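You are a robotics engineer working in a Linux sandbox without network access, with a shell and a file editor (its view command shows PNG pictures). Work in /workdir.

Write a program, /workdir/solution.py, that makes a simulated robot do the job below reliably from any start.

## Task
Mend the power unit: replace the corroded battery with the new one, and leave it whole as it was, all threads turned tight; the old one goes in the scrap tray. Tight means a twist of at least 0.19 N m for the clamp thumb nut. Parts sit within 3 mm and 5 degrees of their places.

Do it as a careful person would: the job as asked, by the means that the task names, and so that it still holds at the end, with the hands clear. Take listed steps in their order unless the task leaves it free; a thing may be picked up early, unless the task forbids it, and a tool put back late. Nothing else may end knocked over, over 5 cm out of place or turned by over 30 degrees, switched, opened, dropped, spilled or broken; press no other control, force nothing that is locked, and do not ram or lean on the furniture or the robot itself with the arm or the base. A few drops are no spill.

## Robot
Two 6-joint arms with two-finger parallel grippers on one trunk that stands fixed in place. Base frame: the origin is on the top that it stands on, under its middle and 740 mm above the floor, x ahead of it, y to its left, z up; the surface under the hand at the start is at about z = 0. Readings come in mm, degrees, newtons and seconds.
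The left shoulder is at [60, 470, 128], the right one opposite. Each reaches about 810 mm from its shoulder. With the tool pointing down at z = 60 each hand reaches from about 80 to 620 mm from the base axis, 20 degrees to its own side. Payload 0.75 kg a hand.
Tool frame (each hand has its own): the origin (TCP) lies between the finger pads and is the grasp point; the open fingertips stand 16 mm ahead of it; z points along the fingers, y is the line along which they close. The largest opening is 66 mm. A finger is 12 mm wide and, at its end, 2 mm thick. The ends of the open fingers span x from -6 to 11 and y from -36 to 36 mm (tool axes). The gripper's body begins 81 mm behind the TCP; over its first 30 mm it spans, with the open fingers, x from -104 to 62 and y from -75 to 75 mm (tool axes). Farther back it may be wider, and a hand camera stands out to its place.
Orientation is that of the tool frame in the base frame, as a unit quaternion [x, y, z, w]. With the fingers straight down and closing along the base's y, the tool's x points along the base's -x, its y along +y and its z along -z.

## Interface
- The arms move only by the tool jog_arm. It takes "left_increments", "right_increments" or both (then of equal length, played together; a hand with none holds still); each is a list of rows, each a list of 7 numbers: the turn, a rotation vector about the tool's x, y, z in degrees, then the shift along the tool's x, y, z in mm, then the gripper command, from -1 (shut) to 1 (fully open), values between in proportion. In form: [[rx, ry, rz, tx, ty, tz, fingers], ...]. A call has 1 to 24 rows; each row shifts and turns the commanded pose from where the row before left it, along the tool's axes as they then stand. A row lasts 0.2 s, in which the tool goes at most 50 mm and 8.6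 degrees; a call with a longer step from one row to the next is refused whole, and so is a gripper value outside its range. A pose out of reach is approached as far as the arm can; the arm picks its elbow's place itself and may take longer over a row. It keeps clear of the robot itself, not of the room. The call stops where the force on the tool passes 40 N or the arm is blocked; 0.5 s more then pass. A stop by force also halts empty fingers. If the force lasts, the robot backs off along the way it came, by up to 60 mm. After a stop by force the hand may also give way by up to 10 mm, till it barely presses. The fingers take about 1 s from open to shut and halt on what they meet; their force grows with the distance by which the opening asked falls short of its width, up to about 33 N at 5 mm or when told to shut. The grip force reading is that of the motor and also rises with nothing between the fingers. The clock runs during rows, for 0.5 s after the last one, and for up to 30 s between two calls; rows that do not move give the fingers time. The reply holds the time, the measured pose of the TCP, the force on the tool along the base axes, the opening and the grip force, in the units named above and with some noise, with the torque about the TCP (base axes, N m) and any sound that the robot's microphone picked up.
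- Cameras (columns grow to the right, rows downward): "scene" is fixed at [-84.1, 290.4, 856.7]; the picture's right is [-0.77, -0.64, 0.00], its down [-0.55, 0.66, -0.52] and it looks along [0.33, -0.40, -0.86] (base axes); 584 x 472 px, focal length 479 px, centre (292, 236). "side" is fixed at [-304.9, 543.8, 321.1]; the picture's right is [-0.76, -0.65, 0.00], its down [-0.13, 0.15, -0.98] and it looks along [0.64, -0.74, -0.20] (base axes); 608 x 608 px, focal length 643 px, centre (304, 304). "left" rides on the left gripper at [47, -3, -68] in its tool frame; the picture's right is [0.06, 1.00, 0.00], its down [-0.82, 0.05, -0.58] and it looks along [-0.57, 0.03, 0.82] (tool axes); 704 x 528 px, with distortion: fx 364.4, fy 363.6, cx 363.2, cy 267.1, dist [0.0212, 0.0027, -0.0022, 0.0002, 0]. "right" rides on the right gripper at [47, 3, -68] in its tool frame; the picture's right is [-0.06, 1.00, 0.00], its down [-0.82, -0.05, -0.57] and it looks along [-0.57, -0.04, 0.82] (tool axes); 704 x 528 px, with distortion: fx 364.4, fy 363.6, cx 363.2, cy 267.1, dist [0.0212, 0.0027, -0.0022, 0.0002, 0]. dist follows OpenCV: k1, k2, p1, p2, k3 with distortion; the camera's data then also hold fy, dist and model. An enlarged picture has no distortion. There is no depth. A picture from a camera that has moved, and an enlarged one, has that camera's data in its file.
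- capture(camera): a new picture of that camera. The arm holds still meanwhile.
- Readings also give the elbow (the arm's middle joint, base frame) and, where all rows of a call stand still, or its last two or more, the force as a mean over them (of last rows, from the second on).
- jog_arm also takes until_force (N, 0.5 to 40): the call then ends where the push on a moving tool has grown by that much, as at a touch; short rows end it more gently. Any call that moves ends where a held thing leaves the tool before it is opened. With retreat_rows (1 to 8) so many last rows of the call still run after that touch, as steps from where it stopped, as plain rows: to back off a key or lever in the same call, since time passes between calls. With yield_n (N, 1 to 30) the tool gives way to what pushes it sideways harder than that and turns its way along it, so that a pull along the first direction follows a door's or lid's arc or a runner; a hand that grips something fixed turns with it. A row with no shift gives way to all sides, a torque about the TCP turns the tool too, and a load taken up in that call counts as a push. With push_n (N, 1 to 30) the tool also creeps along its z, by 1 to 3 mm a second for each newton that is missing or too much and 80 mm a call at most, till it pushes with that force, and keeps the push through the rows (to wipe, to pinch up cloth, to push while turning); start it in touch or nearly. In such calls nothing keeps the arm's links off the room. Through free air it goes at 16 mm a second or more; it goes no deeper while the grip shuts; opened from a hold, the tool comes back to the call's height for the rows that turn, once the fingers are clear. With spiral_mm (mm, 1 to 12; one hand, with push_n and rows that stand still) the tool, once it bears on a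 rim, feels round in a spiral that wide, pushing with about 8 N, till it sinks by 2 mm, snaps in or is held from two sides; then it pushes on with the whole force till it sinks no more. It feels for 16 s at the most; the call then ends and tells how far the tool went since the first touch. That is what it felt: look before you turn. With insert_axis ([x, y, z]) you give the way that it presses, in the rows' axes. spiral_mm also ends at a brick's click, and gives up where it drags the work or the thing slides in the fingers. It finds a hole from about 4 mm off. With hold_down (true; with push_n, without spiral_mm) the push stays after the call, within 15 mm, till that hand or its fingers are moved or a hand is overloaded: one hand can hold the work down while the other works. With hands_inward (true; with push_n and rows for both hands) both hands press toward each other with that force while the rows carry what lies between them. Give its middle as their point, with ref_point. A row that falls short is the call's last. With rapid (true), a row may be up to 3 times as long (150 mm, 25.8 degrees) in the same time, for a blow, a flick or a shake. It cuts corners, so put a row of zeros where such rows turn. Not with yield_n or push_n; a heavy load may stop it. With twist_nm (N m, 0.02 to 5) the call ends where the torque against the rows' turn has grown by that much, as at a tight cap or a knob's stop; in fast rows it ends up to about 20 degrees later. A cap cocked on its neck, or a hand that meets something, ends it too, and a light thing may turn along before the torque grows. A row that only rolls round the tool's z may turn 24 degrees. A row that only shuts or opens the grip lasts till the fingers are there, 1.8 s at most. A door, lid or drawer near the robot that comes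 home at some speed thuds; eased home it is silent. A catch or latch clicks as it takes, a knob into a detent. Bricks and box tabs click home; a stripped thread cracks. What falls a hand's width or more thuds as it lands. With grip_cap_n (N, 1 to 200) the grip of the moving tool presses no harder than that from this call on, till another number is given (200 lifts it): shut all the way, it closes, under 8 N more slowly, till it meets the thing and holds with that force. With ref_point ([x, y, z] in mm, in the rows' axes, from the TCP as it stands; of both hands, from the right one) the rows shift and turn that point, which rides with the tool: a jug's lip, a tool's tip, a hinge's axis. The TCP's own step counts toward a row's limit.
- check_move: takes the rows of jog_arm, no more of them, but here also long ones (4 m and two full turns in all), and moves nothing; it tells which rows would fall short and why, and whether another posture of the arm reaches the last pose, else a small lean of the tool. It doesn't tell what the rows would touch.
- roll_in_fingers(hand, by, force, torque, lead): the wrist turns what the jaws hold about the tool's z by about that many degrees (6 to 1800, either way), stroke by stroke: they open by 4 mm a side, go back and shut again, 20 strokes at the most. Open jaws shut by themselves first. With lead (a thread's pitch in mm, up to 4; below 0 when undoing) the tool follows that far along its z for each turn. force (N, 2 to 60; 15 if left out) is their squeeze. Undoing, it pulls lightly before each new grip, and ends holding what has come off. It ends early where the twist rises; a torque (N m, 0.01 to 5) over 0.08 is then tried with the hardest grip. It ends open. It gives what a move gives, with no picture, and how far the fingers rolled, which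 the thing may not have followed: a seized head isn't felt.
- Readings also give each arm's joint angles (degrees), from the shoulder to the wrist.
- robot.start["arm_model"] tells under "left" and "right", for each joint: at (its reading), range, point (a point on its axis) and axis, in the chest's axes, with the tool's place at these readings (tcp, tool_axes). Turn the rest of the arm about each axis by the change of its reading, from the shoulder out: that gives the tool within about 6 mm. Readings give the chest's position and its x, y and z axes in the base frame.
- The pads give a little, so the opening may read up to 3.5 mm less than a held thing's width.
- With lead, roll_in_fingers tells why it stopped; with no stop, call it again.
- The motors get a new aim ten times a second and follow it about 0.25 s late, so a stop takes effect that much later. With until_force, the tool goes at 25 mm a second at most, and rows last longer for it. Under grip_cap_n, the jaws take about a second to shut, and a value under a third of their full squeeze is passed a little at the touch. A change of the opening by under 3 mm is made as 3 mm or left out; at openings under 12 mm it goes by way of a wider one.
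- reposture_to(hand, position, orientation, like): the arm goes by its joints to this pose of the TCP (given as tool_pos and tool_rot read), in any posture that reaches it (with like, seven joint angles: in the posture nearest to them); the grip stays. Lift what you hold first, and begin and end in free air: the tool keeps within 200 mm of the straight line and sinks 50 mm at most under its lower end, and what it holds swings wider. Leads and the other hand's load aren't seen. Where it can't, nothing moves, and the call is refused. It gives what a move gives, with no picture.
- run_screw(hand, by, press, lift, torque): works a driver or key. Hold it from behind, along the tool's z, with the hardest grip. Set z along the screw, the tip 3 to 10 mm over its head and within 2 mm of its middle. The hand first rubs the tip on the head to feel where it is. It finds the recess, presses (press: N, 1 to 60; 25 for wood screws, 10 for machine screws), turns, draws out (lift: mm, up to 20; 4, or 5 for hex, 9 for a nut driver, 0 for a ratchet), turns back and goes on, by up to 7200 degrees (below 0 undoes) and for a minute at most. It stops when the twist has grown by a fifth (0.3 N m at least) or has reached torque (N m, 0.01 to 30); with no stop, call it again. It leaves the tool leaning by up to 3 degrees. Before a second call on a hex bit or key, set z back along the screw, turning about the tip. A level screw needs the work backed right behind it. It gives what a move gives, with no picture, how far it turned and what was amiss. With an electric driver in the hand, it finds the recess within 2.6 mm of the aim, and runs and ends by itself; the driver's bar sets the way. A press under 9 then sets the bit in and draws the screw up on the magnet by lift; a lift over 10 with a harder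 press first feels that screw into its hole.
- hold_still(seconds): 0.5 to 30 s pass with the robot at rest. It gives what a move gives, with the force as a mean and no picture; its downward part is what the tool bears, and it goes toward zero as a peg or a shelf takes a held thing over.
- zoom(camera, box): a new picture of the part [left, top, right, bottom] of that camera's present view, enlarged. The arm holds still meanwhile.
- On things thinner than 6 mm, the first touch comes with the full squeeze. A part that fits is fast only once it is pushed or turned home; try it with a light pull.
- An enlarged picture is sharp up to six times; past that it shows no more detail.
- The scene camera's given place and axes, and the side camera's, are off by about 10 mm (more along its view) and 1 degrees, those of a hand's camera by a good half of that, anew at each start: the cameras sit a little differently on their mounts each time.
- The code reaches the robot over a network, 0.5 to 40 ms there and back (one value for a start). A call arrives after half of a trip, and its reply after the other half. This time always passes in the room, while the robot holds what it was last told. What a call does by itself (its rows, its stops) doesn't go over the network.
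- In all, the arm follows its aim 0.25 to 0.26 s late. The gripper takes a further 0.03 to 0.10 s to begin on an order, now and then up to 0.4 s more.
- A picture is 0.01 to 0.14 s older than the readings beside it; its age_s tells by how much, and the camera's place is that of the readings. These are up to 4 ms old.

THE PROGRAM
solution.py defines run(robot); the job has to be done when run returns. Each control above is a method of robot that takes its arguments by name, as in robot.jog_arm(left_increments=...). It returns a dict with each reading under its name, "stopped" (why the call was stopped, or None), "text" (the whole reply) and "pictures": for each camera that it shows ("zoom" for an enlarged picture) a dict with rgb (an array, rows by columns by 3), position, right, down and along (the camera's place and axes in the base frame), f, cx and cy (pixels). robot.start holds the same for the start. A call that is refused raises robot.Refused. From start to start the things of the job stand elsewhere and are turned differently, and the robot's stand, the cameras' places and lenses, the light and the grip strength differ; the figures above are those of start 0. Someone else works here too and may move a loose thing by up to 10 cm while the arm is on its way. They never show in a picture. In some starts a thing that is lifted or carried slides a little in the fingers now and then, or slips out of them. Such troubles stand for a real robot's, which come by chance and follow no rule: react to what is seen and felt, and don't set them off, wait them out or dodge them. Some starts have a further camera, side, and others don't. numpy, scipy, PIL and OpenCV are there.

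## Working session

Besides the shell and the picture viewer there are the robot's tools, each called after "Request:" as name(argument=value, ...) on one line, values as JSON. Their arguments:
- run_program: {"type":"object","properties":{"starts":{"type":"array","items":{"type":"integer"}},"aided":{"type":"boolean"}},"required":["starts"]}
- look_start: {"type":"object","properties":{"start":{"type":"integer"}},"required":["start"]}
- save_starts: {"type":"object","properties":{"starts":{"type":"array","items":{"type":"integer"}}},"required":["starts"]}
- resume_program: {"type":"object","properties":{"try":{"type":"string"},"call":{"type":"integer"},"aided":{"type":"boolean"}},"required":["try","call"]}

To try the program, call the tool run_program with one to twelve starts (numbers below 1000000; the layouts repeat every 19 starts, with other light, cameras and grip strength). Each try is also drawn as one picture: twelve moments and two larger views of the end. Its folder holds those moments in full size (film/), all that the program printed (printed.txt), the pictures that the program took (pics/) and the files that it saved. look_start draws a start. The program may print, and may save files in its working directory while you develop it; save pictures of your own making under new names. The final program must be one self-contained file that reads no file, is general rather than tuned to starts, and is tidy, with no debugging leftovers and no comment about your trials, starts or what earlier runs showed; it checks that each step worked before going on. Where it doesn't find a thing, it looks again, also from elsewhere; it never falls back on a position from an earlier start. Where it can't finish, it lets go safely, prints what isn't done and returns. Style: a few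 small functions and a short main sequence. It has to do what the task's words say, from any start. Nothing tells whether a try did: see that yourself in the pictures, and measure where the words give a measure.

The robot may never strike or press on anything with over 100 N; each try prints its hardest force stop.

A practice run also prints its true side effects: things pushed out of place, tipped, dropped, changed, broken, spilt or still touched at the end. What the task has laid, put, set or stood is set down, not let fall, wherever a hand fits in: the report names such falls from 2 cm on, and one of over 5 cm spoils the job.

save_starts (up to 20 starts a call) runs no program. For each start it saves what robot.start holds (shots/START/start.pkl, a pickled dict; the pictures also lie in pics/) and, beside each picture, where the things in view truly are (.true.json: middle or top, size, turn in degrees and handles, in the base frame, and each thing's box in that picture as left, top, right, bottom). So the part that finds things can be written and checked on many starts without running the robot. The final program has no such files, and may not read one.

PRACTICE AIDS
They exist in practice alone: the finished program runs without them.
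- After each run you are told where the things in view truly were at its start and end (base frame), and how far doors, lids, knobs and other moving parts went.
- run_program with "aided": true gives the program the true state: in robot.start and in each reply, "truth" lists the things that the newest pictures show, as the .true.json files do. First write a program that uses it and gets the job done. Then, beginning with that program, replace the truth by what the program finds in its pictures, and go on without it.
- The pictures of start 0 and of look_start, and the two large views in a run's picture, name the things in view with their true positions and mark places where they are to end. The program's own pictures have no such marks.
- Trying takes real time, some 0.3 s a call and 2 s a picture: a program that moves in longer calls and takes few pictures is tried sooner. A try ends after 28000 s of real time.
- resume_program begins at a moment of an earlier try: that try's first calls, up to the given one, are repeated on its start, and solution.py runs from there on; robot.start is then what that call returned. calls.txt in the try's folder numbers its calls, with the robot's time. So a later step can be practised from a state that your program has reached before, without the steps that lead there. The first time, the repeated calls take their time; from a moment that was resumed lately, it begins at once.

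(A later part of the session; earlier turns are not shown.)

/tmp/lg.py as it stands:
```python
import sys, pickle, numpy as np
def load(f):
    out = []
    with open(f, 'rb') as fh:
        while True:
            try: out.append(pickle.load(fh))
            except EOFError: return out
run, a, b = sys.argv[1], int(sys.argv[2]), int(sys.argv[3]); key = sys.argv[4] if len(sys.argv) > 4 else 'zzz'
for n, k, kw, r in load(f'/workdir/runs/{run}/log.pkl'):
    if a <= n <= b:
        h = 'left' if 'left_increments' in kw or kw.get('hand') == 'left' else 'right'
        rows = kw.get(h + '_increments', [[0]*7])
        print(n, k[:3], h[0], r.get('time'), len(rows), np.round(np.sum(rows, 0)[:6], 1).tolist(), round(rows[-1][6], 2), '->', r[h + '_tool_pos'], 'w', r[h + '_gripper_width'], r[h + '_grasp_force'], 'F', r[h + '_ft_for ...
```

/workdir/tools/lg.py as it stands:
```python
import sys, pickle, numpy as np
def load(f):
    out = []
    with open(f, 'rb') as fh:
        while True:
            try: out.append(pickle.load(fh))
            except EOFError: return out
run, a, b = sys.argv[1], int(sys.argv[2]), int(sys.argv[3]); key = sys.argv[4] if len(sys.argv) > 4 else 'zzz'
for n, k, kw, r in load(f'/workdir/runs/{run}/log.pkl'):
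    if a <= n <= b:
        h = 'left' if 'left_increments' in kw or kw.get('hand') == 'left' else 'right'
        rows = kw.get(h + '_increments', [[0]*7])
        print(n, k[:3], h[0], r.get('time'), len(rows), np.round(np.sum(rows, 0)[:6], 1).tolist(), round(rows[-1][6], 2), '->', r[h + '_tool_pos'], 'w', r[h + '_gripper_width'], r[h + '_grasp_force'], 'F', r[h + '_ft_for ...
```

Request:
run_program(starts=[1,2,3,4,6,7,8,10,11,12,15,16], aided=true)

```text
start 1: the program ran to its end; ended at 453 s after 270 calls; force stops 0; side effects: none; picture: runs/059_start1/film.png
truly, at the start (base frame, mm): new battery middle [435.0, 88.0, 28.0], turned 110.0 degrees; battery clamp bar middle [263.0, -80.0, 64.0], turned -90.0 degrees; clamp thumb nut middle [263.0, -12.0, 75.0], turned -90.0 degrees; clamp thumb nut middle [263.0, -148.0, 75.0], turned -90.0 degrees; battery connector middle [292.0, -80.0, 72.0], turned -90.0 degrees; corroded battery middle [263.0, -80.0, 35.0], turned -90.0 degrees; scrap tray top [301.0, -340.0, 4.0], turned -90.0 degrees; lock power unit middle [291.0, -50.0, 39.0], turned -90.0 degrees; scrap tray middle [301.0, -340.0, 15.0], turned -90.0 degrees; leaflet middle [643.0, -8.0, 133.0], turned -89.0 degrees
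truly, at the end (base frame, mm): new battery middle [179.0, 56.0, 28.0], turned -89.0 degrees; battery clamp bar middle [263.0, -80.0, 64.0], turned -90.0 degrees; clamp thumb nut middle [350.0, 8.0, 13.0], turned 17.0 degrees; clamp thumb nut middle [198.0, -203.0, 6.0], turned -123.0 degrees; battery connector middle [175.0, -73.0, 13.0], turned -89.0 degrees; corroded battery middle [263.0, -80.0, 35.0], turned -90.0 degrees; scrap tray top [301.0, -340.0, 4.0], turned -90.0 degrees; lock power unit middle [291.0, -51.0, 39.0], turned -90.0 degrees; scrap tray middle [301.0, -340.0, 15.0], turned -90.0 degrees; leaflet middle [643.0, -8.0, 133.0], turned -89.0 degrees
TROUBLE the fingers missed the thumb nut 270

start 2: the program crashed; ended at 551 s after 335 calls; force stops 0; side effects: pu old was dropped, not set down; picture: runs/059_start2/film.png
truly, at the start (base frame, mm): new battery middle [262.0, 190.0, 28.0], turned 36.0 degrees; battery clamp bar middle [213.0, -80.0, 64.0], turned -90.0 degrees; clamp thumb nut middle [213.0, -12.0, 75.0], turned -90.0 degrees; clamp thumb nut middle [213.0, -148.0, 75.0], turned -90.0 degrees; battery connector middle [242.0, -80.0, 72.0], turned -90.0 degrees; corroded battery middle [213.0, -80.0, 35.0], turned -90.0 degrees; scrap tray top [251.0, -340.0, 4.0], turned -90.0 degrees; lock power unit middle [241.0, -50.0, 39.0], turned -90.0 degrees; leaflet middle [567.0, 17.0, 133.0], turned -85.0 degrees; scrap tray middle [251.0, -340.0, 15.0], turned -90.0 degrees; product box middle [646.0, -570.0, 30.0], turned -93.0 degrees
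truly, at the end (base frame, mm): new battery middle [112.0, 82.0, 28.0], turned -90.0 degrees; battery clamp bar middle [75.0, -213.0, 5.0], turned -90.0 degrees; clamp thumb nut middle [115.0, -170.0, 6.0], turned -122.0 degrees; clamp thumb nut middle [163.0, -213.0, 6.0], turned -108.0 degrees; battery connector middle [127.0, -101.0, 13.0], turned -90.0 degrees; corroded battery middle [212.0, -66.0, 56.0], turned -142.0 degrees; scrap tray top [251.0, -340.0, 4.0], turned -90.0 degrees; lock power unit middle [240.0, -50.0, 39.0], turned -90.0 degrees; scrap tray middle [251.0, -340.0, 15.0], turned -90.0 degrees; sealed screw tub middle [646.0, 430.0, 32.0], turned -86.0 degrees
Traceback (most recent call last):
  File "solution.py", line 1082, in run
    print(f'== {name} call {DEV["calls"]} t {DEV["t"]} cpu {time.process_time():.0f}'); save(bench, name); persist(bench, step)
                                                                                                           ~~~~~~~^^^^^^^^^^^^^
  File "solution.py", line 954, in persist
    return step()
  File "solution.py", line 969, in <lambda>
    ("old", lambda: take_out(bench, bench.old, raised(bench.tray.pose, 4))),
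                    ~~~~~~~~^^^^^^^^^^^^^^^^^^^^^^^^^^^^^^^^^^^^^^^^^^^^^^
  File "solution.py", line 857, in take_out
    reach_for(bench, arm, part, place)
    ~~~~~~~~~^^^^^^^^^^^^^^^^^^^^^^^^^
  File "solution.py", line 747, in reach_for
    bench.look(arm.picture(), watched, NEARLY)
    ~~~~~~~~~~^^^^^^^^^^^^^^^^^^^^^^^^^^^^^^^^
  File "solution.py", line 1026, in look
    DEV['n'] += 1; before = thing.pose; DEV['last'] = None; bodies, others = s.bodies(thing), s.besides(thing)
                                                                             ~~~~~~~~^^^^^^^
  File "solution.py", line 622, in bodies
    return [(thing.solids, pose())] + [(t.solids, t.place) for t in self.things if t.carrier is thing]
             ^^^^^^^^^^^^
AttributeError: 'Arm' object has no attribute 'solids'

start 3: the program ran to its end; ended at 649 s after 412 calls; force stops 0; side effects: none; picture: runs/059_start3/film.png
truly, at the start (base frame, mm): new battery middle [385.0, 121.0, 28.0], turned -28.0 degrees; battery clamp bar middle [263.0, -130.0, 64.0], turned -90.0 degrees; clamp thumb nut middle [263.0, -62.0, 75.0], turned -90.0 degrees; clamp thumb nut middle [263.0, -198.0, 75.0], turned -90.0 degrees; battery connector middle [292.0, -130.0, 72.0], turned -90.0 degrees; corroded battery middle [263.0, -130.0, 35.0], turned -90.0 degrees; scrap tray top [301.0, -390.0, 4.0], turned -90.0 degrees; lock power unit middle [291.0, -100.0, 39.0], turned -90.0 degrees; leaflet middle [586.0, -113.0, 133.0], turned -100.0 degrees; scrap tray middle [301.0, -390.0, 15.0], turned -90.0 degrees
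truly, at the end (base frame, mm): new battery middle [262.0, -130.0, 35.0], turned -90.0 degrees; battery clamp bar middle [201.0, -135.0, 9.0], turned -94.0 degrees; clamp thumb nut middle [171.0, -40.0, 6.0], turned -118.0 degrees; clamp thumb nut middle [212.0, -259.0, 6.0], turned -78.0 degrees; battery connector middle [162.0, -130.0, 13.0], turned -91.0 degrees; corroded battery middle [306.0, -389.0, 32.0], turned -90.0 degrees; lock power unit middle [291.0, -100.0, 39.0], turned -90.0 degrees; scrap tray middle [301.0, -390.0, 15.0], turned -90.0 degrees; leaflet middle [586.0, -113.0, 133.0], turned -100.0 degrees; terminal block middle [636.0, 480.0, 8.0], turned -83.0 degrees
TROUBLE stopped in row 8 (right hand): the held thing left the tool; the commanded pose is now the measured one 412

start 4: the program crashed; ended at 563 s after 340 calls; force stops 0; side effects: pu old was dropped, not set down; picture: runs/059_start4/film.png
truly, at the start (base frame, mm): new battery middle [397.0, 210.0, 28.0], turned -33.0 degrees; battery clamp bar middle [263.0, -30.0, 64.0], turned -90.0 degrees; clamp thumb nut middle [263.0, 38.0, 75.0], turned -90.0 degrees; clamp thumb nut middle [263.0, -98.0, 75.0], turned -90.0 degrees; battery connector middle [292.0, -30.0, 72.0], turned -90.0 degrees; corroded battery middle [263.0, -30.0, 35.0], turned -90.0 degrees; scrap tray top [301.0, -290.0, 4.0], turned -90.0 degrees; lock power unit middle [291.0, 0.0, 39.0], turned -90.0 degrees; scrap tray middle [301.0, -290.0, 15.0], turned -90.0 degrees; leaflet middle [597.0, -112.0, 133.0], turned -94.0 degrees
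truly, at the end (base frame, mm): new battery middle [174.0, 62.0, 28.0], turned -90.0 degrees; battery clamp bar middle [97.0, -95.0, 5.0], turned -93.0 degrees; clamp thumb nut middle [263.0, 157.0, 6.0], turned -157.0 degrees; clamp thumb nut middle [211.0, -158.0, 6.0], turned -119.0 degrees; battery connector middle [171.0, -37.0, 13.0], turned -83.0 degrees; corroded battery middle [123.0, -134.0, 32.0], turned -12.0 degrees; scrap tray top [301.0, -290.0, 4.0], turned -90.0 degrees; lock power unit middle [291.0, 0.0, 39.0], turned -90.0 degrees; scrap tray middle [301.0, -290.0, 15.0], turned -90.0 degrees; leaflet middle [597.0, -112.0, 133.0], turned -94.0 degrees
Traceback (most recent call last):
  File "solution.py", line 1082, in run
    print(f'== {name} call {DEV["calls"]} t {DEV["t"]} cpu {time.process_time():.0f}'); save(bench, name); persist(bench, step)
                                                                                                           ~~~~~~~^^^^^^^^^^^^^
  File "solution.py", line 954, in persist
    return step()
  File "solution.py", line 969, in <lambda>
    ("old", lambda: take_out(bench, bench.old, raised(bench.tray.pose, 4))),
                    ~~~~~~~~^^^^^^^^^^^^^^^^^^^^^^^^^^^^^^^^^^^^^^^^^^^^^^
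  File "solution.py", line 857, in take_out
    reach_for(bench, arm, part, place)
    ~~~~~~~~~^^^^^^^^^^^^^^^^^^^^^^^^^
  File "solution.py", line 747, in reach_for
    bench.look(arm.picture(), watched, NEARLY)
    ~~~~~~~~~~^^^^^^^^^^^^^^^^^^^^^^^^^^^^^^^^
  File "solution.py", line 1026, in look
    DEV['n'] += 1; before = thing.pose; DEV['last'] = None; bodies, others = s.bodies(thing), s.besides(thing)
                                                                             ~~~~~~~~^^^^^^^
  File "solution.py", line 622, in bodies
    return [(thing.solids, pose())] + [(t.solids, t.place) for t in self.things if t.carrier is thing]
             ^^^^^^^^^^^^
AttributeError: 'Arm' object has no attribute 'solids'

start 6: the program ran to its end; ended at 615 s after 361 calls; force stops 0; side effects: pu old is still touched; picture: runs/059_start6/film.png
truly, at the start (base frame, mm): new battery middle [333.0, 220.0, 28.0], turned -152.0 degrees; battery clamp bar middle [263.0, -130.0, 64.0], turned -90.0 degrees; clamp thumb nut middle [263.0, -62.0, 75.0], turned -90.0 degrees; clamp thumb nut middle [263.0, -198.0, 75.0], turned -90.0 degrees; battery connector middle [292.0, -130.0, 72.0], turned -90.0 degrees; corroded battery middle [263.0, -130.0, 35.0], turned -90.0 degrees; scrap tray top [301.0, -390.0, 4.0], turned -90.0 degrees; lock power unit middle [291.0, -100.0, 39.0], turned -90.0 degrees; scrap tray middle [301.0, -390.0, 15.0], turned -90.0 degrees; leaflet middle [584.0, -224.0, 133.0], turned -76.0 degrees
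truly, at the end (base frame, mm): new battery middle [180.0, 59.0, 28.0], turned -90.0 degrees; battery clamp bar middle [132.0, -200.0, 5.0], turned -90.0 degrees; clamp thumb nut middle [170.0, -32.0, 6.0], turned -122.0 degrees; clamp thumb nut middle [213.0, -260.0, 6.0], turned -81.0 degrees; battery connector middle [172.0, -131.0, 13.0], turned -90.0 degrees; corroded battery middle [195.0, -67.0, 266.0], turned -180.0 degrees; scrap tray top [301.0, -390.0, 4.0], turned -90.0 degrees; lock power unit middle [291.0, -100.0, 39.0], turned -90.0 degrees; scrap tray middle [301.0, -390.0, 15.0], turned -90.0 degrees
TROUBLE the scrap tray can't be found 361

start 7: the program ran to its end; ended at 1084 s after 736 calls; force stops 0; side effects: none; picture: runs/059_start7/film.png
truly, at the start (base frame, mm): new battery middle [249.0, 99.0, 28.0], turned 137.0 degrees; battery clamp bar middle [213.0, -180.0, 64.0], turned -90.0 degrees; clamp thumb nut middle [213.0, -112.0, 75.0], turned -90.0 degrees; clamp thumb nut middle [213.0, -248.0, 75.0], turned -90.0 degrees; battery connector middle [242.0, -180.0, 72.0], turned -90.0 degrees; corroded battery middle [213.0, -180.0, 35.0], turned -90.0 degrees; scrap tray top [251.0, -440.0, 4.0], turned -90.0 degrees; scrap tray middle [251.0, -440.0, 15.0], turned -90.0 degrees; terminal block middle [586.0, 430.0, 8.0], turned -83.0 degrees; sealed screw tub middle [646.0, 330.0, 32.0], turned -86.0 degrees; lock power unit middle [241.0, -150.0, 39.0], turned -90.0 degrees; leaflet middle [524.0, -150.0, 133.0], turned -94.0 degrees
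truly, at the end (base frame, mm): new battery middle [211.0, -181.0, 34.0], turned -90.0 degrees; battery clamp bar middle [211.0, -180.0, 64.0], turned -91.0 degrees; clamp thumb nut middle [212.0, -113.0, 75.0], turned 10.0 degrees; clamp thumb nut middle [211.0, -249.0, 75.0], turned 15.0 degrees; battery connector middle [240.0, -181.0, 72.0], turned -91.0 degrees; corroded battery middle [252.0, -438.0, 32.0], turned -89.0 degrees; scrap tray top [251.0, -440.0, 4.0], turned -90.0 degrees; scrap tray middle [251.0, -440.0, 15.0], turned -90.0 degrees; terminal block middle [586.0, 430.0, 8.0], turned -83.0 degrees; lock power unit middle [239.0, -151.0, 39.0], turned -91.0 degrees; leaflet middle [524.0, -150.0, 133.0], turned -94.0 degrees

start 8: the program crashed; ended at 558 s after 325 calls; force stops 0; side effects: pu old was dropped, not set down; picture: runs/059_start8/film.png
truly, at the start (base frame, mm): new battery middle [317.0, 179.0, 28.0], turned 3.0 degrees; battery clamp bar middle [263.0, -30.0, 64.0], turned -90.0 degrees; clamp thumb nut middle [263.0, 38.0, 75.0], turned -90.0 degrees; clamp thumb nut middle [263.0, -98.0, 75.0], turned -90.0 degrees; battery connector middle [292.0, -30.0, 72.0], turned -90.0 degrees; corroded battery middle [263.0, -30.0, 35.0], turned -90.0 degrees; scrap tray top [301.0, -290.0, 4.0], turned -90.0 degrees; lock power unit middle [291.0, 0.0, 39.0], turned -90.0 degrees; scrap tray middle [301.0, -290.0, 15.0], turned -90.0 degrees; leaflet middle [529.0, -107.0, 133.0], turned -76.0 degrees
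truly, at the end (base frame, mm): new battery middle [169.0, 62.0, 28.0], turned -90.0 degrees; battery clamp bar middle [-13.0, -98.0, 5.0], turned -163.0 degrees; clamp thumb nut middle [259.0, 161.0, 6.0], turned -155.0 degrees; clamp thumb nut middle [212.0, -157.0, 6.0], turned -102.0 degrees; battery connector middle [173.0, -49.0, 13.0], turned -91.0 degrees; corroded battery middle [137.0, -176.0, 22.0], turned -161.0 degrees; scrap tray top [301.0, -290.0, 4.0], turned -90.0 degrees; lock power unit middle [291.0, -1.0, 39.0], turned -90.0 degrees; leaflet middle [529.0, -107.0, 133.0], turned -76.0 degrees; scrap tray middle [301.0, -290.0, 15.0], turned -90.0 degrees
Traceback (most recent call last):
  File "solution.py", line 1082, in run
    print(f'== {name} call {DEV["calls"]} t {DEV["t"]} cpu {time.process_time():.0f}'); save(bench, name); persist(bench, step)
                                                                                                           ~~~~~~~^^^^^^^^^^^^^
  File "solution.py", line 954, in persist
    return step()
  File "solution.py", line 969, in <lambda>
    ("old", lambda: take_out(bench, bench.old, raised(bench.tray.pose, 4))),
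                    ~~~~~~~~^^^^^^^^^^^^^^^^^^^^^^^^^^^^^^^^^^^^^^^^^^^^^^
  File "solution.py", line 857, in take_out
    reach_for(bench, arm, part, place)
    ~~~~~~~~~^^^^^^^^^^^^^^^^^^^^^^^^^
  File "solution.py", line 747, in reach_for
    bench.look(arm.picture(), watched, NEARLY)
    ~~~~~~~~~~^^^^^^^^^^^^^^^^^^^^^^^^^^^^^^^^
  File "solution.py", line 1026, in look
    DEV['n'] += 1; before = thing.pose; DEV['last'] = None; bodies, others = s.bodies(thing), s.besides(thing)
                                                                             ~~~~~~~~^^^^^^^
  File "solution.py", line 622, in bodies
    return [(thing.solids, pose())] + [(t.solids, t.place) for t in self.things if t.carrier is thing]
             ^^^^^^^^^^^^
AttributeError: 'Arm' object has no attribute 'solids'

start 10: the program ran to its end; ended at 562 s after 328 calls; force stops 0; side effects: pu old is still touched; picture: runs/059_start10/film.png
truly, at the start (base frame, mm): new battery middle [341.0, 100.0, 28.0], turned 102.0 degrees; battery clamp bar middle [263.0, -180.0, 64.0], turned -90.0 degrees; clamp thumb nut middle [263.0, -112.0, 75.0], turned -90.0 degrees; clamp thumb nut middle [263.0, -248.0, 75.0], turned -90.0 degrees; battery connector middle [292.0, -180.0, 72.0], turned -90.0 degrees; corroded battery middle [263.0, -180.0, 35.0], turned -90.0 degrees; scrap tray top [301.0, -440.0, 4.0], turned -90.0 degrees; terminal block middle [636.0, 430.0, 8.0], turned -83.0 degrees; scrap tray middle [301.0, -440.0, 15.0], turned -90.0 degrees; sealed screw tub middle [696.0, 330.0, 32.0], turned -86.0 degrees; leaflet middle [543.0, -189.0, 133.0], turned -91.0 degrees; lock power unit middle [291.0, -150.0, 39.0], turned -90.0 degrees
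truly, at the end (base frame, mm): new battery middle [301.0, 20.0, 28.0], turned 0.0 degrees; battery clamp bar middle [130.0, -246.0, 5.0], turned -90.0 degrees; clamp thumb nut middle [179.0, -86.0, 6.0], turned -119.0 degrees; clamp thumb nut middle [212.0, -307.0, 6.0], turned -89.0 degrees; battery connector middle [169.0, -174.0, 13.0], turned -90.0 degrees; corroded battery middle [205.0, -63.0, 266.0], turned -179.0 degrees; scrap tray top [301.0, -440.0, 4.0], turned -90.0 degrees; lock power unit middle [291.0, -150.0, 39.0], turned -90.0 degrees; leaflet middle [543.0, -189.0, 133.0], turned -91.0 degrees
TROUBLE the scrap tray can't be found 328

start 11: the program crashed; ended at 556 s after 333 calls; force stops 0; side effects: pu old was dropped, not set down; picture: runs/059_start11/film.png
truly, at the start (base frame, mm): new battery middle [166.0, 110.0, 28.0], turned -77.0 degrees; battery clamp bar middle [213.0, -180.0, 64.0], turned -90.0 degrees; clamp thumb nut middle [213.0, -112.0, 75.0], turned -90.0 degrees; clamp thumb nut middle [213.0, -248.0, 75.0], turned -90.0 degrees; battery connector middle [242.0, -180.0, 72.0], turned -90.0 degrees; corroded battery middle [213.0, -180.0, 35.0], turned -90.0 degrees; scrap tray top [251.0, -440.0, 4.0], turned -90.0 degrees; terminal block middle [586.0, 430.0, 8.0], turned -83.0 degrees; scrap tray middle [251.0, -440.0, 15.0], turned -90.0 degrees; sealed screw tub middle [646.0, 330.0, 32.0], turned -86.0 degrees; leaflet middle [497.0, -245.0, 133.0], turned -99.0 degrees
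truly, at the end (base frame, mm): new battery middle [163.0, 69.0, 28.0], turned -90.0 degrees; battery clamp bar middle [64.0, -181.0, 5.0], turned -90.0 degrees; clamp thumb nut middle [126.0, -92.0, 6.0], turned 160.0 degrees; clamp thumb nut middle [121.0, -252.0, 6.0], turned -78.0 degrees; battery connector middle [123.0, -182.0, 13.0], turned -90.0 degrees; corroded battery middle [188.0, -316.0, 31.0], turned -174.0 degrees; scrap tray top [251.0, -441.0, 4.0], turned -90.0 degrees; scrap tray middle [251.0, -441.0, 15.0], turned -90.0 degrees; leaflet middle [497.0, -245.0, 133.0], turned -99.0 degrees; terminal block middle [586.0, 430.0, 8.0], turned -83.0 degrees; lock power unit middle [241.0, -150.0, 39.0], turned -90.0 degrees
Traceback (most recent call last):
  File "solution.py", line 1082, in run
    print(f'== {name} call {DEV["calls"]} t {DEV["t"]} cpu {time.process_time():.0f}'); save(bench, name); persist(bench, step)
                                                                                                           ~~~~~~~^^^^^^^^^^^^^
  File "solution.py", line 954, in persist
    return step()
  File "solution.py", line 969, in <lambda>
    ("old", lambda: take_out(bench, bench.old, raised(bench.tray.pose, 4))),
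                    ~~~~~~~~^^^^^^^^^^^^^^^^^^^^^^^^^^^^^^^^^^^^^^^^^^^^^^
  File "solution.py", line 857, in take_out
    reach_for(bench, arm, part, place)
    ~~~~~~~~~^^^^^^^^^^^^^^^^^^^^^^^^^
  File "solution.py", line 747, in reach_for
    bench.look(arm.picture(), watched, NEARLY)
    ~~~~~~~~~~^^^^^^^^^^^^^^^^^^^^^^^^^^^^^^^^
  File "solution.py", line 1026, in look
    DEV['n'] += 1; before = thing.pose; DEV['last'] = None; bodies, others = s.bodies(thing), s.besides(thing)
                                                                             ~~~~~~~~^^^^^^^
  File "solution.py", line 622, in bodies
    return [(thing.solids, pose())] + [(t.solids, t.place) for t in self.things if t.carrier is thing]
             ^^^^^^^^^^^^
AttributeError: 'Arm' object has no attribute 'solids'

start 12: the program crashed; ended at 504 s after 289 calls; force stops 0; side effects: pu old was dropped, not set down; picture: runs/059_start12/film.png
truly, at the start (base frame, mm): new battery middle [122.0, 203.0, 28.0], turned -137.0 degrees; battery clamp bar middle [163.0, -30.0, 64.0], turned -90.0 degrees; clamp thumb nut middle [163.0, 38.0, 75.0], turned -90.0 degrees; clamp thumb nut middle [163.0, -98.0, 75.0], turned -90.0 degrees; battery connector middle [192.0, -30.0, 72.0], turned -90.0 degrees; corroded battery middle [163.0, -30.0, 35.0], turned -90.0 degrees; scrap tray top [201.0, -290.0, 4.0], turned -90.0 degrees; leaflet middle [473.0, 38.0, 133.0], turned -77.0 degrees; lock power unit middle [191.0, 0.0, 39.0], turned -90.0 degrees; scrap tray middle [201.0, -290.0, 15.0], turned -90.0 degrees
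truly, at the end (base frame, mm): new battery middle [122.0, 203.0, 28.0], turned -137.0 degrees; battery clamp bar middle [70.0, -269.0, 5.0], turned -90.0 degrees; clamp thumb nut middle [197.0, 219.0, 6.0], turned -70.0 degrees; clamp thumb nut middle [111.0, -189.0, 6.0], turned 170.0 degrees; battery connector middle [69.0, -127.0, 13.0], turned -90.0 degrees; corroded battery middle [217.0, -102.0, 51.0], turned -178.0 degrees; scrap tray top [201.0, -290.0, 4.0], turned -90.0 degrees; lock power unit middle [190.0, 0.0, 39.0], turned -91.0 degrees; leaflet middle [473.0, 38.0, 133.0], turned -77.0 degrees; scrap tray middle [201.0, -290.0, 15.0], turned -90.0 degrees
Traceback (most recent call last):
  File "solution.py", line 1082, in run
    print(f'== {name} call {DEV["calls"]} t {DEV["t"]} cpu {time.process_time():.0f}'); save(bench, name); persist(bench, step)
                                                                                                           ~~~~~~~^^^^^^^^^^^^^
  File "solution.py", line 954, in persist
    return step()
  File "solution.py", line 969, in <lambda>
    ("old", lambda: take_out(bench, bench.old, raised(bench.tray.pose, 4))),
                    ~~~~~~~~^^^^^^^^^^^^^^^^^^^^^^^^^^^^^^^^^^^^^^^^^^^^^^
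  File "solution.py", line 857, in take_out
    reach_for(bench, arm, part, place)
    ~~~~~~~~~^^^^^^^^^^^^^^^^^^^^^^^^^
  File "solution.py", line 747, in reach_for
    bench.look(arm.picture(), watched, NEARLY)
    ~~~~~~~~~~^^^^^^^^^^^^^^^^^^^^^^^^^^^^^^^^
  File "solution.py", line 1026, in look
    DEV['n'] += 1; before = thing.pose; DEV['last'] = None; bodies, others = s.bodies(thing), s.besides(thing)
                                                                             ~~~~~~~~^^^^^^^
  File "solution.py", line 622, in bodies
    return [(thing.solids, pose())] + [(t.solids, t.place) for t in self.things if t.carrier is thing]
             ^^^^^^^^^^^^
AttributeError: 'Arm' object has no attribute 'solids'

start 15: the program ran to its end; ended at 761 s after 491 calls; force stops 0; side effects: none; picture: runs/059_start15/film.png
truly, at the start (base frame, mm): new battery middle [398.0, 220.0, 28.0], turned 93.0 degrees; battery clamp bar middle [263.0, -130.0, 64.0], turned -90.0 degrees; clamp thumb nut middle [263.0, -62.0, 75.0], turned -90.0 degrees; clamp thumb nut middle [263.0, -198.0, 75.0], turned -90.0 degrees; battery connector middle [292.0, -130.0, 72.0], turned -90.0 degrees; corroded battery middle [263.0, -130.0, 35.0], turned -90.0 degrees; scrap tray top [301.0, -390.0, 4.0], turned -90.0 degrees; lock power unit middle [291.0, -100.0, 39.0], turned -90.0 degrees; scrap tray middle [301.0, -390.0, 15.0], turned -90.0 degrees; leaflet middle [574.0, -145.0, 133.0], turned -105.0 degrees
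truly, at the end (base frame, mm): new battery middle [264.0, -130.0, 35.0], turned -90.0 degrees; battery clamp bar middle [264.0, -130.0, 64.0], turned -90.0 degrees; clamp thumb nut middle [263.0, -63.0, 76.0], turned -150.0 degrees; clamp thumb nut middle [244.0, -245.0, 6.0], turned -136.0 degrees; battery connector middle [173.0, -129.0, 13.0], turned -90.0 degrees; corroded battery middle [303.0, -391.0, 32.0], turned -90.0 degrees; scrap tray middle [301.0, -390.0, 15.0], turned -90.0 degrees; lock power unit middle [292.0, -101.0, 39.0], turned -90.0 degrees; leaflet middle [574.0, -145.0, 133.0], turned -105.0 degrees
TROUBLE the fingers missed the thumb nut 491

start 16: the program ran to its end; ended at 756 s after 472 calls; force stops 0; side effects: none; picture: runs/059_start16/film.png
truly, at the start (base frame, mm): new battery middle [389.0, 221.0, 28.0], turned -83.0 degrees; battery clamp bar middle [213.0, 20.0, 64.0], turned -90.0 degrees; clamp thumb nut middle [213.0, 88.0, 75.0], turned -90.0 degrees; clamp thumb nut middle [213.0, -48.0, 75.0], turned -90.0 degrees; battery connector middle [242.0, 20.0, 72.0], turned -90.0 degrees; corroded battery middle [213.0, 20.0, 35.0], turned -90.0 degrees; scrap tray top [251.0, -240.0, 4.0], turned -90.0 degrees; leaflet middle [522.0, -68.0, 133.0], turned -84.0 degrees; lock power unit middle [241.0, 50.0, 39.0], turned -90.0 degrees; scrap tray middle [251.0, -240.0, 15.0], turned -90.0 degrees
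truly, at the end (base frame, mm): new battery middle [213.0, 20.0, 35.0], turned -90.0 degrees; battery clamp bar middle [214.0, 20.0, 64.0], turned -90.0 degrees; clamp thumb nut middle [213.0, 88.0, 75.0], turned -110.0 degrees; clamp thumb nut middle [177.0, -94.0, 6.0], turned -121.0 degrees; battery connector middle [117.0, 101.0, 13.0], turned -91.0 degrees; corroded battery middle [252.0, -240.0, 32.0], turned -90.0 degrees; scrap tray top [251.0, -240.0, 4.0], turned -90.0 degrees; scrap tray middle [251.0, -240.0, 15.0], turned -90.0 degrees; lock power unit middle [242.0, 50.0, 39.0], turned -90.0 degrees; leaflet middle [522.0, -68.0, 133.0], turned -84.0 degrees
TROUBLE the fingers missed the thumb nut 472
```

```bash
cd /workdir; for s in 2 4 6 8 11 12; do echo START $s; sed -n '/== old/,$p' runs/059_start$s/dbg.txt | grep -v "power uni" | cut -c1-190 | head -12; done; for s in 3 7 15 16; do grep "scrap tra" runs/059_start$s/dbg.txt | cut -c1-190; done
```

```text
START 2
== old call 298 t 491.8 cpu 21
   closed right 42.6 [   0.4   -0.    49.1  127.3 -127.3   -0. ]
  L037 #313 old batte q0.58 d [-0.5 -0.1 -0.7 -0.3 -0.1  0.1] at [196.3 -79.1  15.4  -1.6   0.   -0.1] [211 -82  44]y-90t2
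  L038 #317 scrap tra q-1.00 d [0. 0. 0. 0. 0. 0.] at [ 240.1 -336.    -0.3    0.2    0.2    0.4] [ 251 -340   15]y-90t0
trouble: too little of the thing is in view
   spot [ 240.1 -336. ] [ 227.1 -378.     3. ] 0.18
   spot [ 150.1 -336. ] [ 146.1 -384.    -3. ] 0.17
   spot [ 330.1 -336. ] [ 340.1 -381.   162. ] 0.26
   spot [280   0] [ 281. -368.  -90.] 0.55
   spot [ 281. -368.] [ 256. -333. -168.] 0.31
   spot [280   0] [ 279. -349.   36.] 0.78
   spot [ 279. -349.] [ 272. -394.   -3.] 0.2
START 4
== old call 300 t 493.1 cpu 21
   closed right 42.6 [   0.8   -0.    48.7  127.3 -127.3   -0. ]
  L037 #316 old batte q0.58 d [-0.4 -0.8 -1.1 -0.5  0.1  0.1] at [259.6 -32.5  19.8  -1.1   0.3  -1. ] [262 -30  48]y-90t1
  L038 #320 scrap tra q-1.00 d [-0. -0. -0. -0. -0.  0.] at [ 300.6 -288.9    0.4    0.1    0.   179.4] [ 301 -290   15]y-90t0
trouble: too little of the thing is in view
   spot [ 300.6 -288.9] [ 297.6 -288.9  180. ] 0.2
   spot [ 210.6 -288.9] [ 205.6 -327.9   90. ] 0.16
   spot [ 390.6 -288.9] [ 367.6 -292.9  174. ] 0.22
   spot [280   0] [ 324. -294.  180.] 0.94
   spot [ 324. -294.] [ 306. -289.    0.] 0.25
   spot [280   0] [ 292. -263. -177.] 0.93
   spot [ 292. -263.] [ 312. -316.   90.] 0.25
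START 6
== old call 298 t 497.6 cpu 21
   closed right 42.8 [   0.4   -0.    48.1  127.3 -127.3   -0. ]
  L037 #315 old batte q0.58 d [-0.1  0.8 -1.   0.3 -0.2 -0.2] at [ 270.5 -129.5   13.8   -0.3    0.8   -0.8] [ 262 -131   42]y-90t1
  L038 #320 scrap tra q-1.00 d [ 0.  0.  0.  0. -0.  0.] at [ 312.1 -387.5   -0.7    0.     0.2   -0.4] [ 301 -390   15]y-90t0
trouble: too little of the thing is in view
   spot [ 312.1 -387.5] [ 300.1 -419.5  180. ] 0.18
   spot [ 222.1 -387.5] [ 235.1 -440.5  -90. ] 0.18
   spot [ 402.1 -387.5] [ 400.1 -411.5   -3. ] 0.21
   spot [280   0] [ 271. -378. -177.] 0.92
   spot [ 271. -378.] [ 252. -410.    6.] 0.17
   spot [280   0] [ 299. -403.    0.] 0.95
   spot [ 299. -403.] [ 293. -428. -177.] 0.18
START 8
== old call 282 t 484.7 cpu 21
   closed right 42.6 [  -0.7    0.    47.9  127.3 -127.3   -0. ]
  L037 #300 old batte q0.59 d [-0.3  0.5 -0.8  0.3 -0.2  0. ] at [270.7 -33.   11.9   0.2   0.2  -1. ] [261 -31  40]y-90t0
  L038 #305 scrap tra q-1.00 d [0. 0. 0. 0. 0. 0.] at [ 307.8 -293.2   -0.2   -0.    -0.2   -0.6] [ 301 -290   15]y-90t0
trouble: too little of the thing is in view
   spot [ 307.8 -293.2] [ 288.8 -328.2   90. ] 0.19
   spot [ 217.8 -293.2] [ 194.8 -304.2  180. ] 0.16
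   spot [ 397.8 -293.2] [ 378.8 -304.2   -0. ] 0.17
   spot [280   0] [ 309. -283.  180.] 0.95
   spot [ 309. -283.] [ 276. -294.  180.] 0.17
   spot [280   0] [ 313. -276.    0.] 0.96
   spot [ 313. -276.] [ 311. -321.  -90.] 0.2
START 11
== old call 290 t 477.3 cpu 22
   closed right 42.7 [   0.8   -0.    48.9  127.3 -127.3   -0. ]
  L037 #305 old batte q0.59 d [-0.   1.5 -0.9 -0.3  0.1 -0. ] at [ 211.1 -177.6   20.7   -0.8    0.2    0.9] [ 212 -182   49]y-90t1
  L038 #309 scrap tra q-1.00 d [ 0. -0. -0. -0.  0.  0.] at [ 261.3 -438.9    0.1   -0.1    0.3    1.1] [ 251 -440   15]y-90t0
trouble: too little of the thing is in view
   spot [ 261.3 -438.9] [ 260.3 -452.9  162. ] 0.2
   spot [ 171.3 -438.9] [ 163.3 -463.9  180. ] 0.22
   spot [ 351.3 -438.9] [ 347.3 -451.9   -3. ] 0.2
   spot [280   0] [ 215. -424.  180.] 0.92
   spot [ 215. -424.] [ 228. -443.  -18.] 0.21
   spot [280   0] [ 250. -441.  180.] 0.82
   spot [ 250. -441.] [ 243. -456.   -0.] 0.19
START 12
== old call 246 t 431.6 cpu 21
   closed right 42.6 [   0.3   -0.    49.2  127.3 -127.3   -0. ]
  L033 #265 old batte q0.55 d [-0.5 -1.2 -0.4 -0.4 -0.  -0.1] at [164.  -34.4  15.7  -1.4   0.2  -0.4] [162 -32  44]y-90t1
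  L034 #270 scrap tra q-1.00 d [ 0.  0.  0. -0. -0.  0.] at [ 201.6 -291.4   -0.4   -0.     0.2  179.6] [ 201 -290   15]y-90t0
trouble: too little of the thing is in view
   spot [ 201.6 -291.4] [ 204.6 -330.4   90. ] 0.15
   spot [ 111.6 -291.4] [ 106.6 -338.4   90. ] 0.16
   spot [ 291.6 -291.4] [ 298.6 -337.4  -90. ] 0.23
   spot [280   0] [ 194. -277.    0.] 0.94
   spot [ 194. -277.] [ 198. -316.   90.] 0.14
   spot [280   0] [ 204. -273.    0.] 0.97
   spot [ 204. -273.] [ 208. -315.  -93.] 0.16
  L013 #35 scrap tra q0.64 d [ 3.9  0.2 -1.2 -0.1  0.  -0.4] at [ 310.9 -391.8   -1.2   -0.1    0.    -0.4] [ 301 -390   15]y-90t0
  L038 #318 scrap tra q1.00 d [-4.  -0.   0.5 -0.   0.1 -0.1] at [ 306.9 -391.8   -0.6   -0.1    0.1   -0.5] [ 301 -390   15]y-90t0
  L013 #34 scrap tra q1.00 d [ 1.4  0.1 -2.6 -0.3 -0.4 -0.2] at [ 255.4 -437.9   -2.6   -0.3   -0.4   -0.2] [ 251 -440   15]y-90t0
  L038 #313 scrap tra q0.93 d [-0.1  0.1  1.6  0.2 -0.  -0.1] at [ 255.3 -437.8   -1.    -0.1   -0.4   -0.3] [ 251 -440   15]y-90t0
  L013 #35 scrap tra q0.77 d [ 2.1 -1.1 -2.7  0.2  0.1 -0.3] at [ 305.1 -394.1   -2.7    0.2    0.1   -0.3] [ 301 -390   15]y-90t0
  L038 #314 scrap tra q1.00 d [-0.6 -0.1  0.8 -0.1  0.  -0.1] at [ 304.5 -394.2   -1.9    0.     0.1   -0.4] [ 301 -390   15]y-90t0
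  L013 #36 scrap tra q0.98 d [ 3.3 -1.6 -0.2 -0.1  0.3  1.1] at [ 246.3 -240.6   -0.2   -0.1    0.3    1.1] [ 251 -240   15]y-90t0
  L034 #276 scrap tra q1.00 d [-0.2 -0.   0.1 -0.   0.   0.1] at [ 246.1 -240.6   -0.1   -0.2    0.3    1.2] [ 251 -240   15]y-90t0
```

```bash
cd /workdir; for s in 1 3 15 16; do echo START $s; grep -v "power uni" runs/059_start$s/dbg.txt | grep -B9 "^TROUBLE" | cut -c1-200; done; echo; grep -h "checked\|dipped\|seated" runs/059_start{3,7,15,16}/dbg.txt
```

```text
START 1
    tw #212 -165 [267.9 -17.2  93.6] 22.9 0.01 [(-163.0, 71.0), (-123.0, 0.0)] [([59.0, 69.0], 0)]
    tw #220 -165 [268.5 -16.5  94.3] 22.9 -0.03 [(162.0, 72.0), (-123.0, 0.0)] [([59.0, 69.0], 0)]
    tw #227 -165 [269.  -15.6  93.1] 22.9 -0.02 [(127.0, 73.0), (-123.0, 0.0)] [([59.0, 69.0], 0)]
    tw #235 -165 [268.  -16.9  93.5] 23.5 0.01 [(94.0, 73.0), (-123.0, 0.0)] [([59.0, 69.0], 0)]
    tw #244 -165 [267.7 -17.3  96.5] 23.8 -0.06 [(63.0, 74.0), (-123.0, 0.0)] [([59.0, 69.0], 0)]
   gives False [3.4, 4.7, 3.9]
    tw #254 -165 [268.  -17.3  95. ] 23.8 0.02 [(31.0, 75.0), (-123.0, 0.0)] [([59.0, 69.0], 0)]
   gives False [2.4, 5.1, 3.4]
trouble: the fingers missed the thumb nut
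TROUBLE the fingers missed the thumb nut call 270
START 3
  L049 #393 new batte q0.86 d [-0.5 -0.2 -0.5 -0.2 -0.5 -0.2] at [ 271.7 -131.     6.3   -0.    -0.2   -0.7] [ 262 -130   35]y-90t0
checked [-0.5 -0.6 -0.6 -0.2 -0.1 -0.3]
== BAR call 393 t 622.2 cpu 27
  L050 #398 clamp bar q1.00 d [-0.3  0.5  0.7 -0.7 -0.1  0. ] at [ 140.2 -199.6    0.7   -0.7   -0.1   -0.4] [ 132 -200    5]y-90t0
  L051 #403 clamp bar q0.99 d [ 0.1  0.   0.3 -0.1 -0.  -0. ] at [ 140.3 -199.6    1.    -0.8   -0.1   -0.4] [ 132 -200    5]y-90t0
   closed right 16.8 [   0.3   -0.    18.   127.3 -127.3   -0. ]
  L052 #410 clamp bar q0.94 d [-0.3 -0.2 -0.2  0.4  0.   0.3] at [ 141.  -196.6   20.4    0.6   -0.3   -0.5] [ 133 -198   25]y-90t1
    #412 jog_arm  ['stopped in row 8 (right hand): the held thing left the tool; the commanded pose is now the measured one']
trouble: stopped in row 8 (right hand): the held thing left the tool; the commanded pose is now the measured one
TROUBLE stopped in row 8 (right hand): the held thing left the tool; the commanded pose is now the measured one call 412
START 15
    tw #452 165 [273.1 -63.8  90. ] 22.8 0.0 [(77.0, 74.0), (-105.0, 0.0)] [([59.0, 69.0], 0)]
    tw #457 165 [273.4 -63.4  89.6] 22.9 -0.01 [(110.0, 73.0), (-105.0, 0.0)] [([59.0, 69.0], 0)]
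    tw #462 165 [273.2 -63.2  89.1] 22.9 0.01 [(146.0, 72.0), (-105.0, 0.0)] [([59.0, 69.0], 0)]
    tw #467 165 [272.7 -64.9  87.9] 23.6 0.01 [(179.0, 71.0), (-105.0, 0.0)] [([59.0, 69.0], 0)]
    tw #473 165 [272.9 -64.4  90.9] 23.7 0.03 [(-150.0, 70.0), (-105.0, 0.0)] [([59.0, 69.0], 0)]
== NUT0 call 475 t 736.1 cpu 30
  L062 #480 thumb nut q0.77 d [1.  0.2 0.  0.  0.  0. ] at [ 221.6 -259.9    0.     0.     0.    -0.7] [263 -62  76]y-151t0 [ 215 -258    6]y-105t0
  L063 #484 thumb nut q0.64 d [-0.8  0.2  0.   0.   0.   0. ] at [ 220.8 -259.6    0.     0.     0.    -0.7] [263 -62  76]y-151t0 [ 215 -258    6]y-105t0
trouble: the fingers missed the thumb nut
TROUBLE the fingers missed the thumb nut call 491
START 16
    tw #428 165 [204.   87.2  87.9] 23.7 0.09 [(155.0, 72.0), (-109.0, 0.0)] [([59.0, 69.0], 0)]
    tw #434 165 [204.2  86.9  90.2] 23.7 0.02 [(-172.0, 71.0), (-109.0, 0.0)] [([59.0, 69.0], 0)]
    tw #440 165 [204.6  87.   89.1] 23.8 0.05 [(-140.0, 70.0), (-109.0, 0.0)] [([59.0, 69.0], 0)]
    tw #445 165 [204.5  86.5  89.4] 23.7 0.01 [(-110.0, 69.0), (-109.0, 0.0)] [([59.0, 69.0], 0)]
== NUT0 call 447 t 713.5 cpu 28
  L058 #454 thumb nut q0.78 d [0.8 0.8 0.  0.  0.  0. ] at [ 161.2 -108.8    0.     0.     0.     0.6] [213  88  75]y-110t0 [ 169 -109    6]y-109t0
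  L059 #459 thumb nut q0.68 d [-0.2 -0.2  0.   0.   0.   0. ] at [ 161.  -109.     0.     0.     0.     0.6] [213  88  75]y-110t0 [ 169 -109    6]y-109t0
   settle right 8 [ 0.2 -0.5 -0.2 -0.1 -0.  -0.1] [ 0.1  0.4  0.2 -0.5 -0.5  0.4] [0.2 0.9 0.5 0.1 0.3 0.3]
trouble: the fingers missed the thumb nut
TROUBLE the fingers missed the thumb nut call 472

dipped False [-0.4 -1.4  8.5 -0.5  0.2 -0.4]
seated [ 0.2  0.1 -0.1 -0.1  0.1 -0.1]
checked [-0.5 -0.6 -0.6 -0.2 -0.1 -0.3]
dipped False [-1.  -2.1  8.3 -0.9  0.3  0.1]
seated [-0.1 -0.6 -0.3 -0.2 -0.   0. ]
checked [ 0.2 -0.3 -0.4 -0.2 -0.3 -0. ]
dipped False [-0.5 -0.5 14.1 -0.6  0.2  0.2]
seated [-1.4  0.2  0.   0.  -0.2  0. ]
checked [-0.9 -0.9  0.4 -0.1 -0.2  0.1]
dipped False [ 0.   0.2  5.3 -0.3  0.2  0. ]
dipped True [ 0.3 -0.3  7.  -0.4  0.1  0.4]
dipped True [ 0.7 -0.4  6.2 -0.1  0.1  0.1]
seated [ 0.  -1.2  3.   0.1 -0.2 -0. ]
dipped False [-0.1 -0.9  3.1 -0.8 -0.1 -0.3]
seated [ 0.6 -0.6  1.4 -0.  -0.3 -0.3]
checked [ 0.6  0.1  0.3 -0.1 -0.4 -0. ]
dipped False [-0.2  0.4  8.  -0.2  0.3 -0.5]
seated [ 0.3  1.  -0.1  0.2 -0.   0.1]
checked [ 0.6  0.8 -0.7 -0.1 -0.3 -0.1]
dipped False [-1.5  0.1 14.4 -0.3  0.5  0.1]
seated [-0.7  1.   0.3  0.1  0.2 -0. ]
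checked [ 0.   1.1  0.8  0.   0.1 -0.1]
dipped True [ 0.2  0.6  7.1  0.2  0.2 -0. ]
dipped True [-1.2 -0.7 10.5  0.1  0.1 -0.6]
seated [ 1.6 -1.9  0.2 -0.7 -0.1 -0. ]
checked [-0.3 -0.4 -0.7 -0.7 -0.1  0.2]
dipped False [ 0.7  0.5 15.   0.5 -0.1 -0. ]
seated [ 0.9 -0.2  0.4 -0.1 -0.  -0.1]
checked [-0.6  1.3  0.  -0.2 -0.   0. ]
dipped False [-0.9 -1.7  5.4 -0.1  0.1 -0. ]
```

```bash
cd /workdir; for s in 2 4 8 11 12; do echo START $s; n=$(grep -o "#[0-9]* jog_arm  .*left the tool" runs/059_start$s/dbg.txt | head -1 | grep -o "^#[0-9]*" | tr -d '#'); m=$(grep "old batte" runs/059_start$s/dbg.txt | head -1 | grep -o "#[0-9]*" | tr -d '#'); echo lift $m drop $n; python3 tools/lg.py 059_start$s $((n-2)) $n corr | cut -c1-210; done; echo; python3 tools/lg.py 059_start3 406 412 bar | cut -c1-210; echo;  python3 tools/lg.py 052_start3 1 9999 bar | grep -B4 "left the tool" | cut -c1-210
```

```text
START 2
lift 313 drop
START 4
lift 316 drop
START 8
lift 300 drop
START 11
lift 305 drop
START 12
lift 265 drop

406 jog r 640.1 1 [0.2, -0.5, 0.0, 0.8, 0.3, -3.2] 0.15 -> [138.4, -204.1, 19.0] w 37.6 0.0 F [-0.5, 1.5, -0.4] T 0.06  [([132.0, -200.0, 5.0], 0)]
407 jog r 641.6 3 [0.0, 0.0, 0.0, 0.0, 0.0, 0.0] -1.0 -> [138.3, -204.1, 19.1] w 16.8 32.9 F [0.3, 2.3, 0.4] T -0.03  [([132.0, -200.0, 5.0], 0)]
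408 jog r 643.1 5 [0.5, -1.3, 0.0, -3.4, -1.8, -11.6] -1.0 -> [138.7, -203.4, 26.2] w 16.8 32.4 F [-1.4, 0.4, -3.3] T -0.02  [([133.0, -200.0, 12.0], 1)]
409 jog r 644.9 6 [0.3, -0.6, 0.1, -0.1, -0.6, -12.2] -1.0 -> [139.3, -202.0, 39.0] w 16.8 33.4 F [-0.1, -0.1, -3.8] T -0.01  [([133.0, -198.0, 25.0], 1)]
411 jog r 647.0 7 [0.2, -0.1, 0.4, 1.7, -1.4, -76.3] -1.0 -> [138.9, -203.6, 114.5] w 16.8 32.8 F [0.1, 0.0, -3.1] T 0.01  [([131.0, -199.0, 100.0], 1)]
412 jog r 649.3 8 [-1.6, 2.2, -0.0, -63.7, -131.9, 4.5] -1.0 -> [265.8, -131.9, 118.9] w 0.0 25.9 F [-0.5, -0.8, -0.5] T 0.01 stopped in row 8 (right hand): the held thing left the tool; [([201.0, -135.0, 9.0],

393 jog r 540.3 3 [0.0, 0.0, 0.0, 0.0, 0.0, 0.0] -1.0 -> [118.8, -133.6, 20.5] w 16.8 33.1 F [1.1, 5.5, 0.2] T -0.03  [([112.0, -131.0, 5.0], 0)]
394 jog r 541.6 4 [0.1, -0.6, 0.1, -2.1, -0.6, -7.3] -1.0 -> [118.8, -134.2, 23.8] w 16.8 32.8 F [-0.5, 1.2, -3.9] T -0.03  [([112.0, -131.0, 8.0], 0)]
395 jog r 542.7 3 [0.0, 0.0, 0.0, 1.0, -0.1, -8.3] -1.0 -> [119.4, -135.6, 31.9] w 16.8 32.5 F [-0.2, 1.5, -3.5] T 0.01  [([113.0, -132.0, 16.0], 0)]
397 jog r 544.4 5 [0.2, 0.1, 0.5, 3.8, -2.5, -82.3] -1.0 -> [120.3, -136.6, 117.1] w 16.8 33.3 F [0.4, 0.0, -3.3] T 0.02  [([113.0, -133.0, 101.0], 0)]
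398 jog r 546.7 5 [-1.4, 0.9, 0.1, 3.7, -147.5, 5.3] -1.0 -> [265.8, -133.3, 121.4] w 0.0 25.6 F [0.4, 0.3, 0.1] T 0.0 stopped in row 5 (right hand): the held thing left the tool; [([196.0, -129.0, 9.0], 90)]Traceback (most recent call last):
  File "/workdir/tools/lg.py", line 8, in <module>
    run, a, b = sys.argv[1], int(sys.argv[2]), int(sys.argv[3]); key = sys.argv[4] if len(sys.argv) > 4 else 'zzz'
                                               ~~~^^^^^^^^^^^^^
ValueError: invalid literal for int() with base 10: 'corr'
Traceback (most recent call last):
  File "/workdir/tools/lg.py", line 8, in <module>
    run, a, b = sys.argv[1], int(sys.argv[2]), int(sys.argv[3]); key = sys.argv[4] if len(sys.argv) > 4 else 'zzz'
                                               ~~~^^^^^^^^^^^^^
ValueError: invalid literal for int() with base 10: 'corr'
Traceback (most recent call last):
  File "/workdir/tools/lg.py", line 8, in <module>
    run, a, b = sys.argv[1], int(sys.argv[2]), int(sys.argv[3]); key = sys.argv[4] if len(sys.argv) > 4 else 'zzz'
                                               ~~~^^^^^^^^^^^^^
ValueError: invalid literal for int() with base 10: 'corr'
Traceback (most recent call last):
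  File "/workdir/tools/lg.py", line 8, in <module>
    run, a, b = sys.argv[1], int(sys.argv[2]), int(sys.argv[3]); key = sys.argv[4] if len(sys.argv) > 4 else 'zzz'
                                               ~~~^^^^^^^^^^^^^
ValueError: invalid literal for int() with base 10: 'corr'
Traceback (most recent call last):
  File "/workdir/tools/lg.py", line 8, in <module>
    run, a, b = sys.argv[1], int(sys.argv[2]), int(sys.argv[3]); key = sys.argv[4] if len(sys.argv) > 4 else 'zzz'
                                               ~~~^^^^^^^^^^^^^
ValueError: invalid literal for int() with base 10: 'corr'
```

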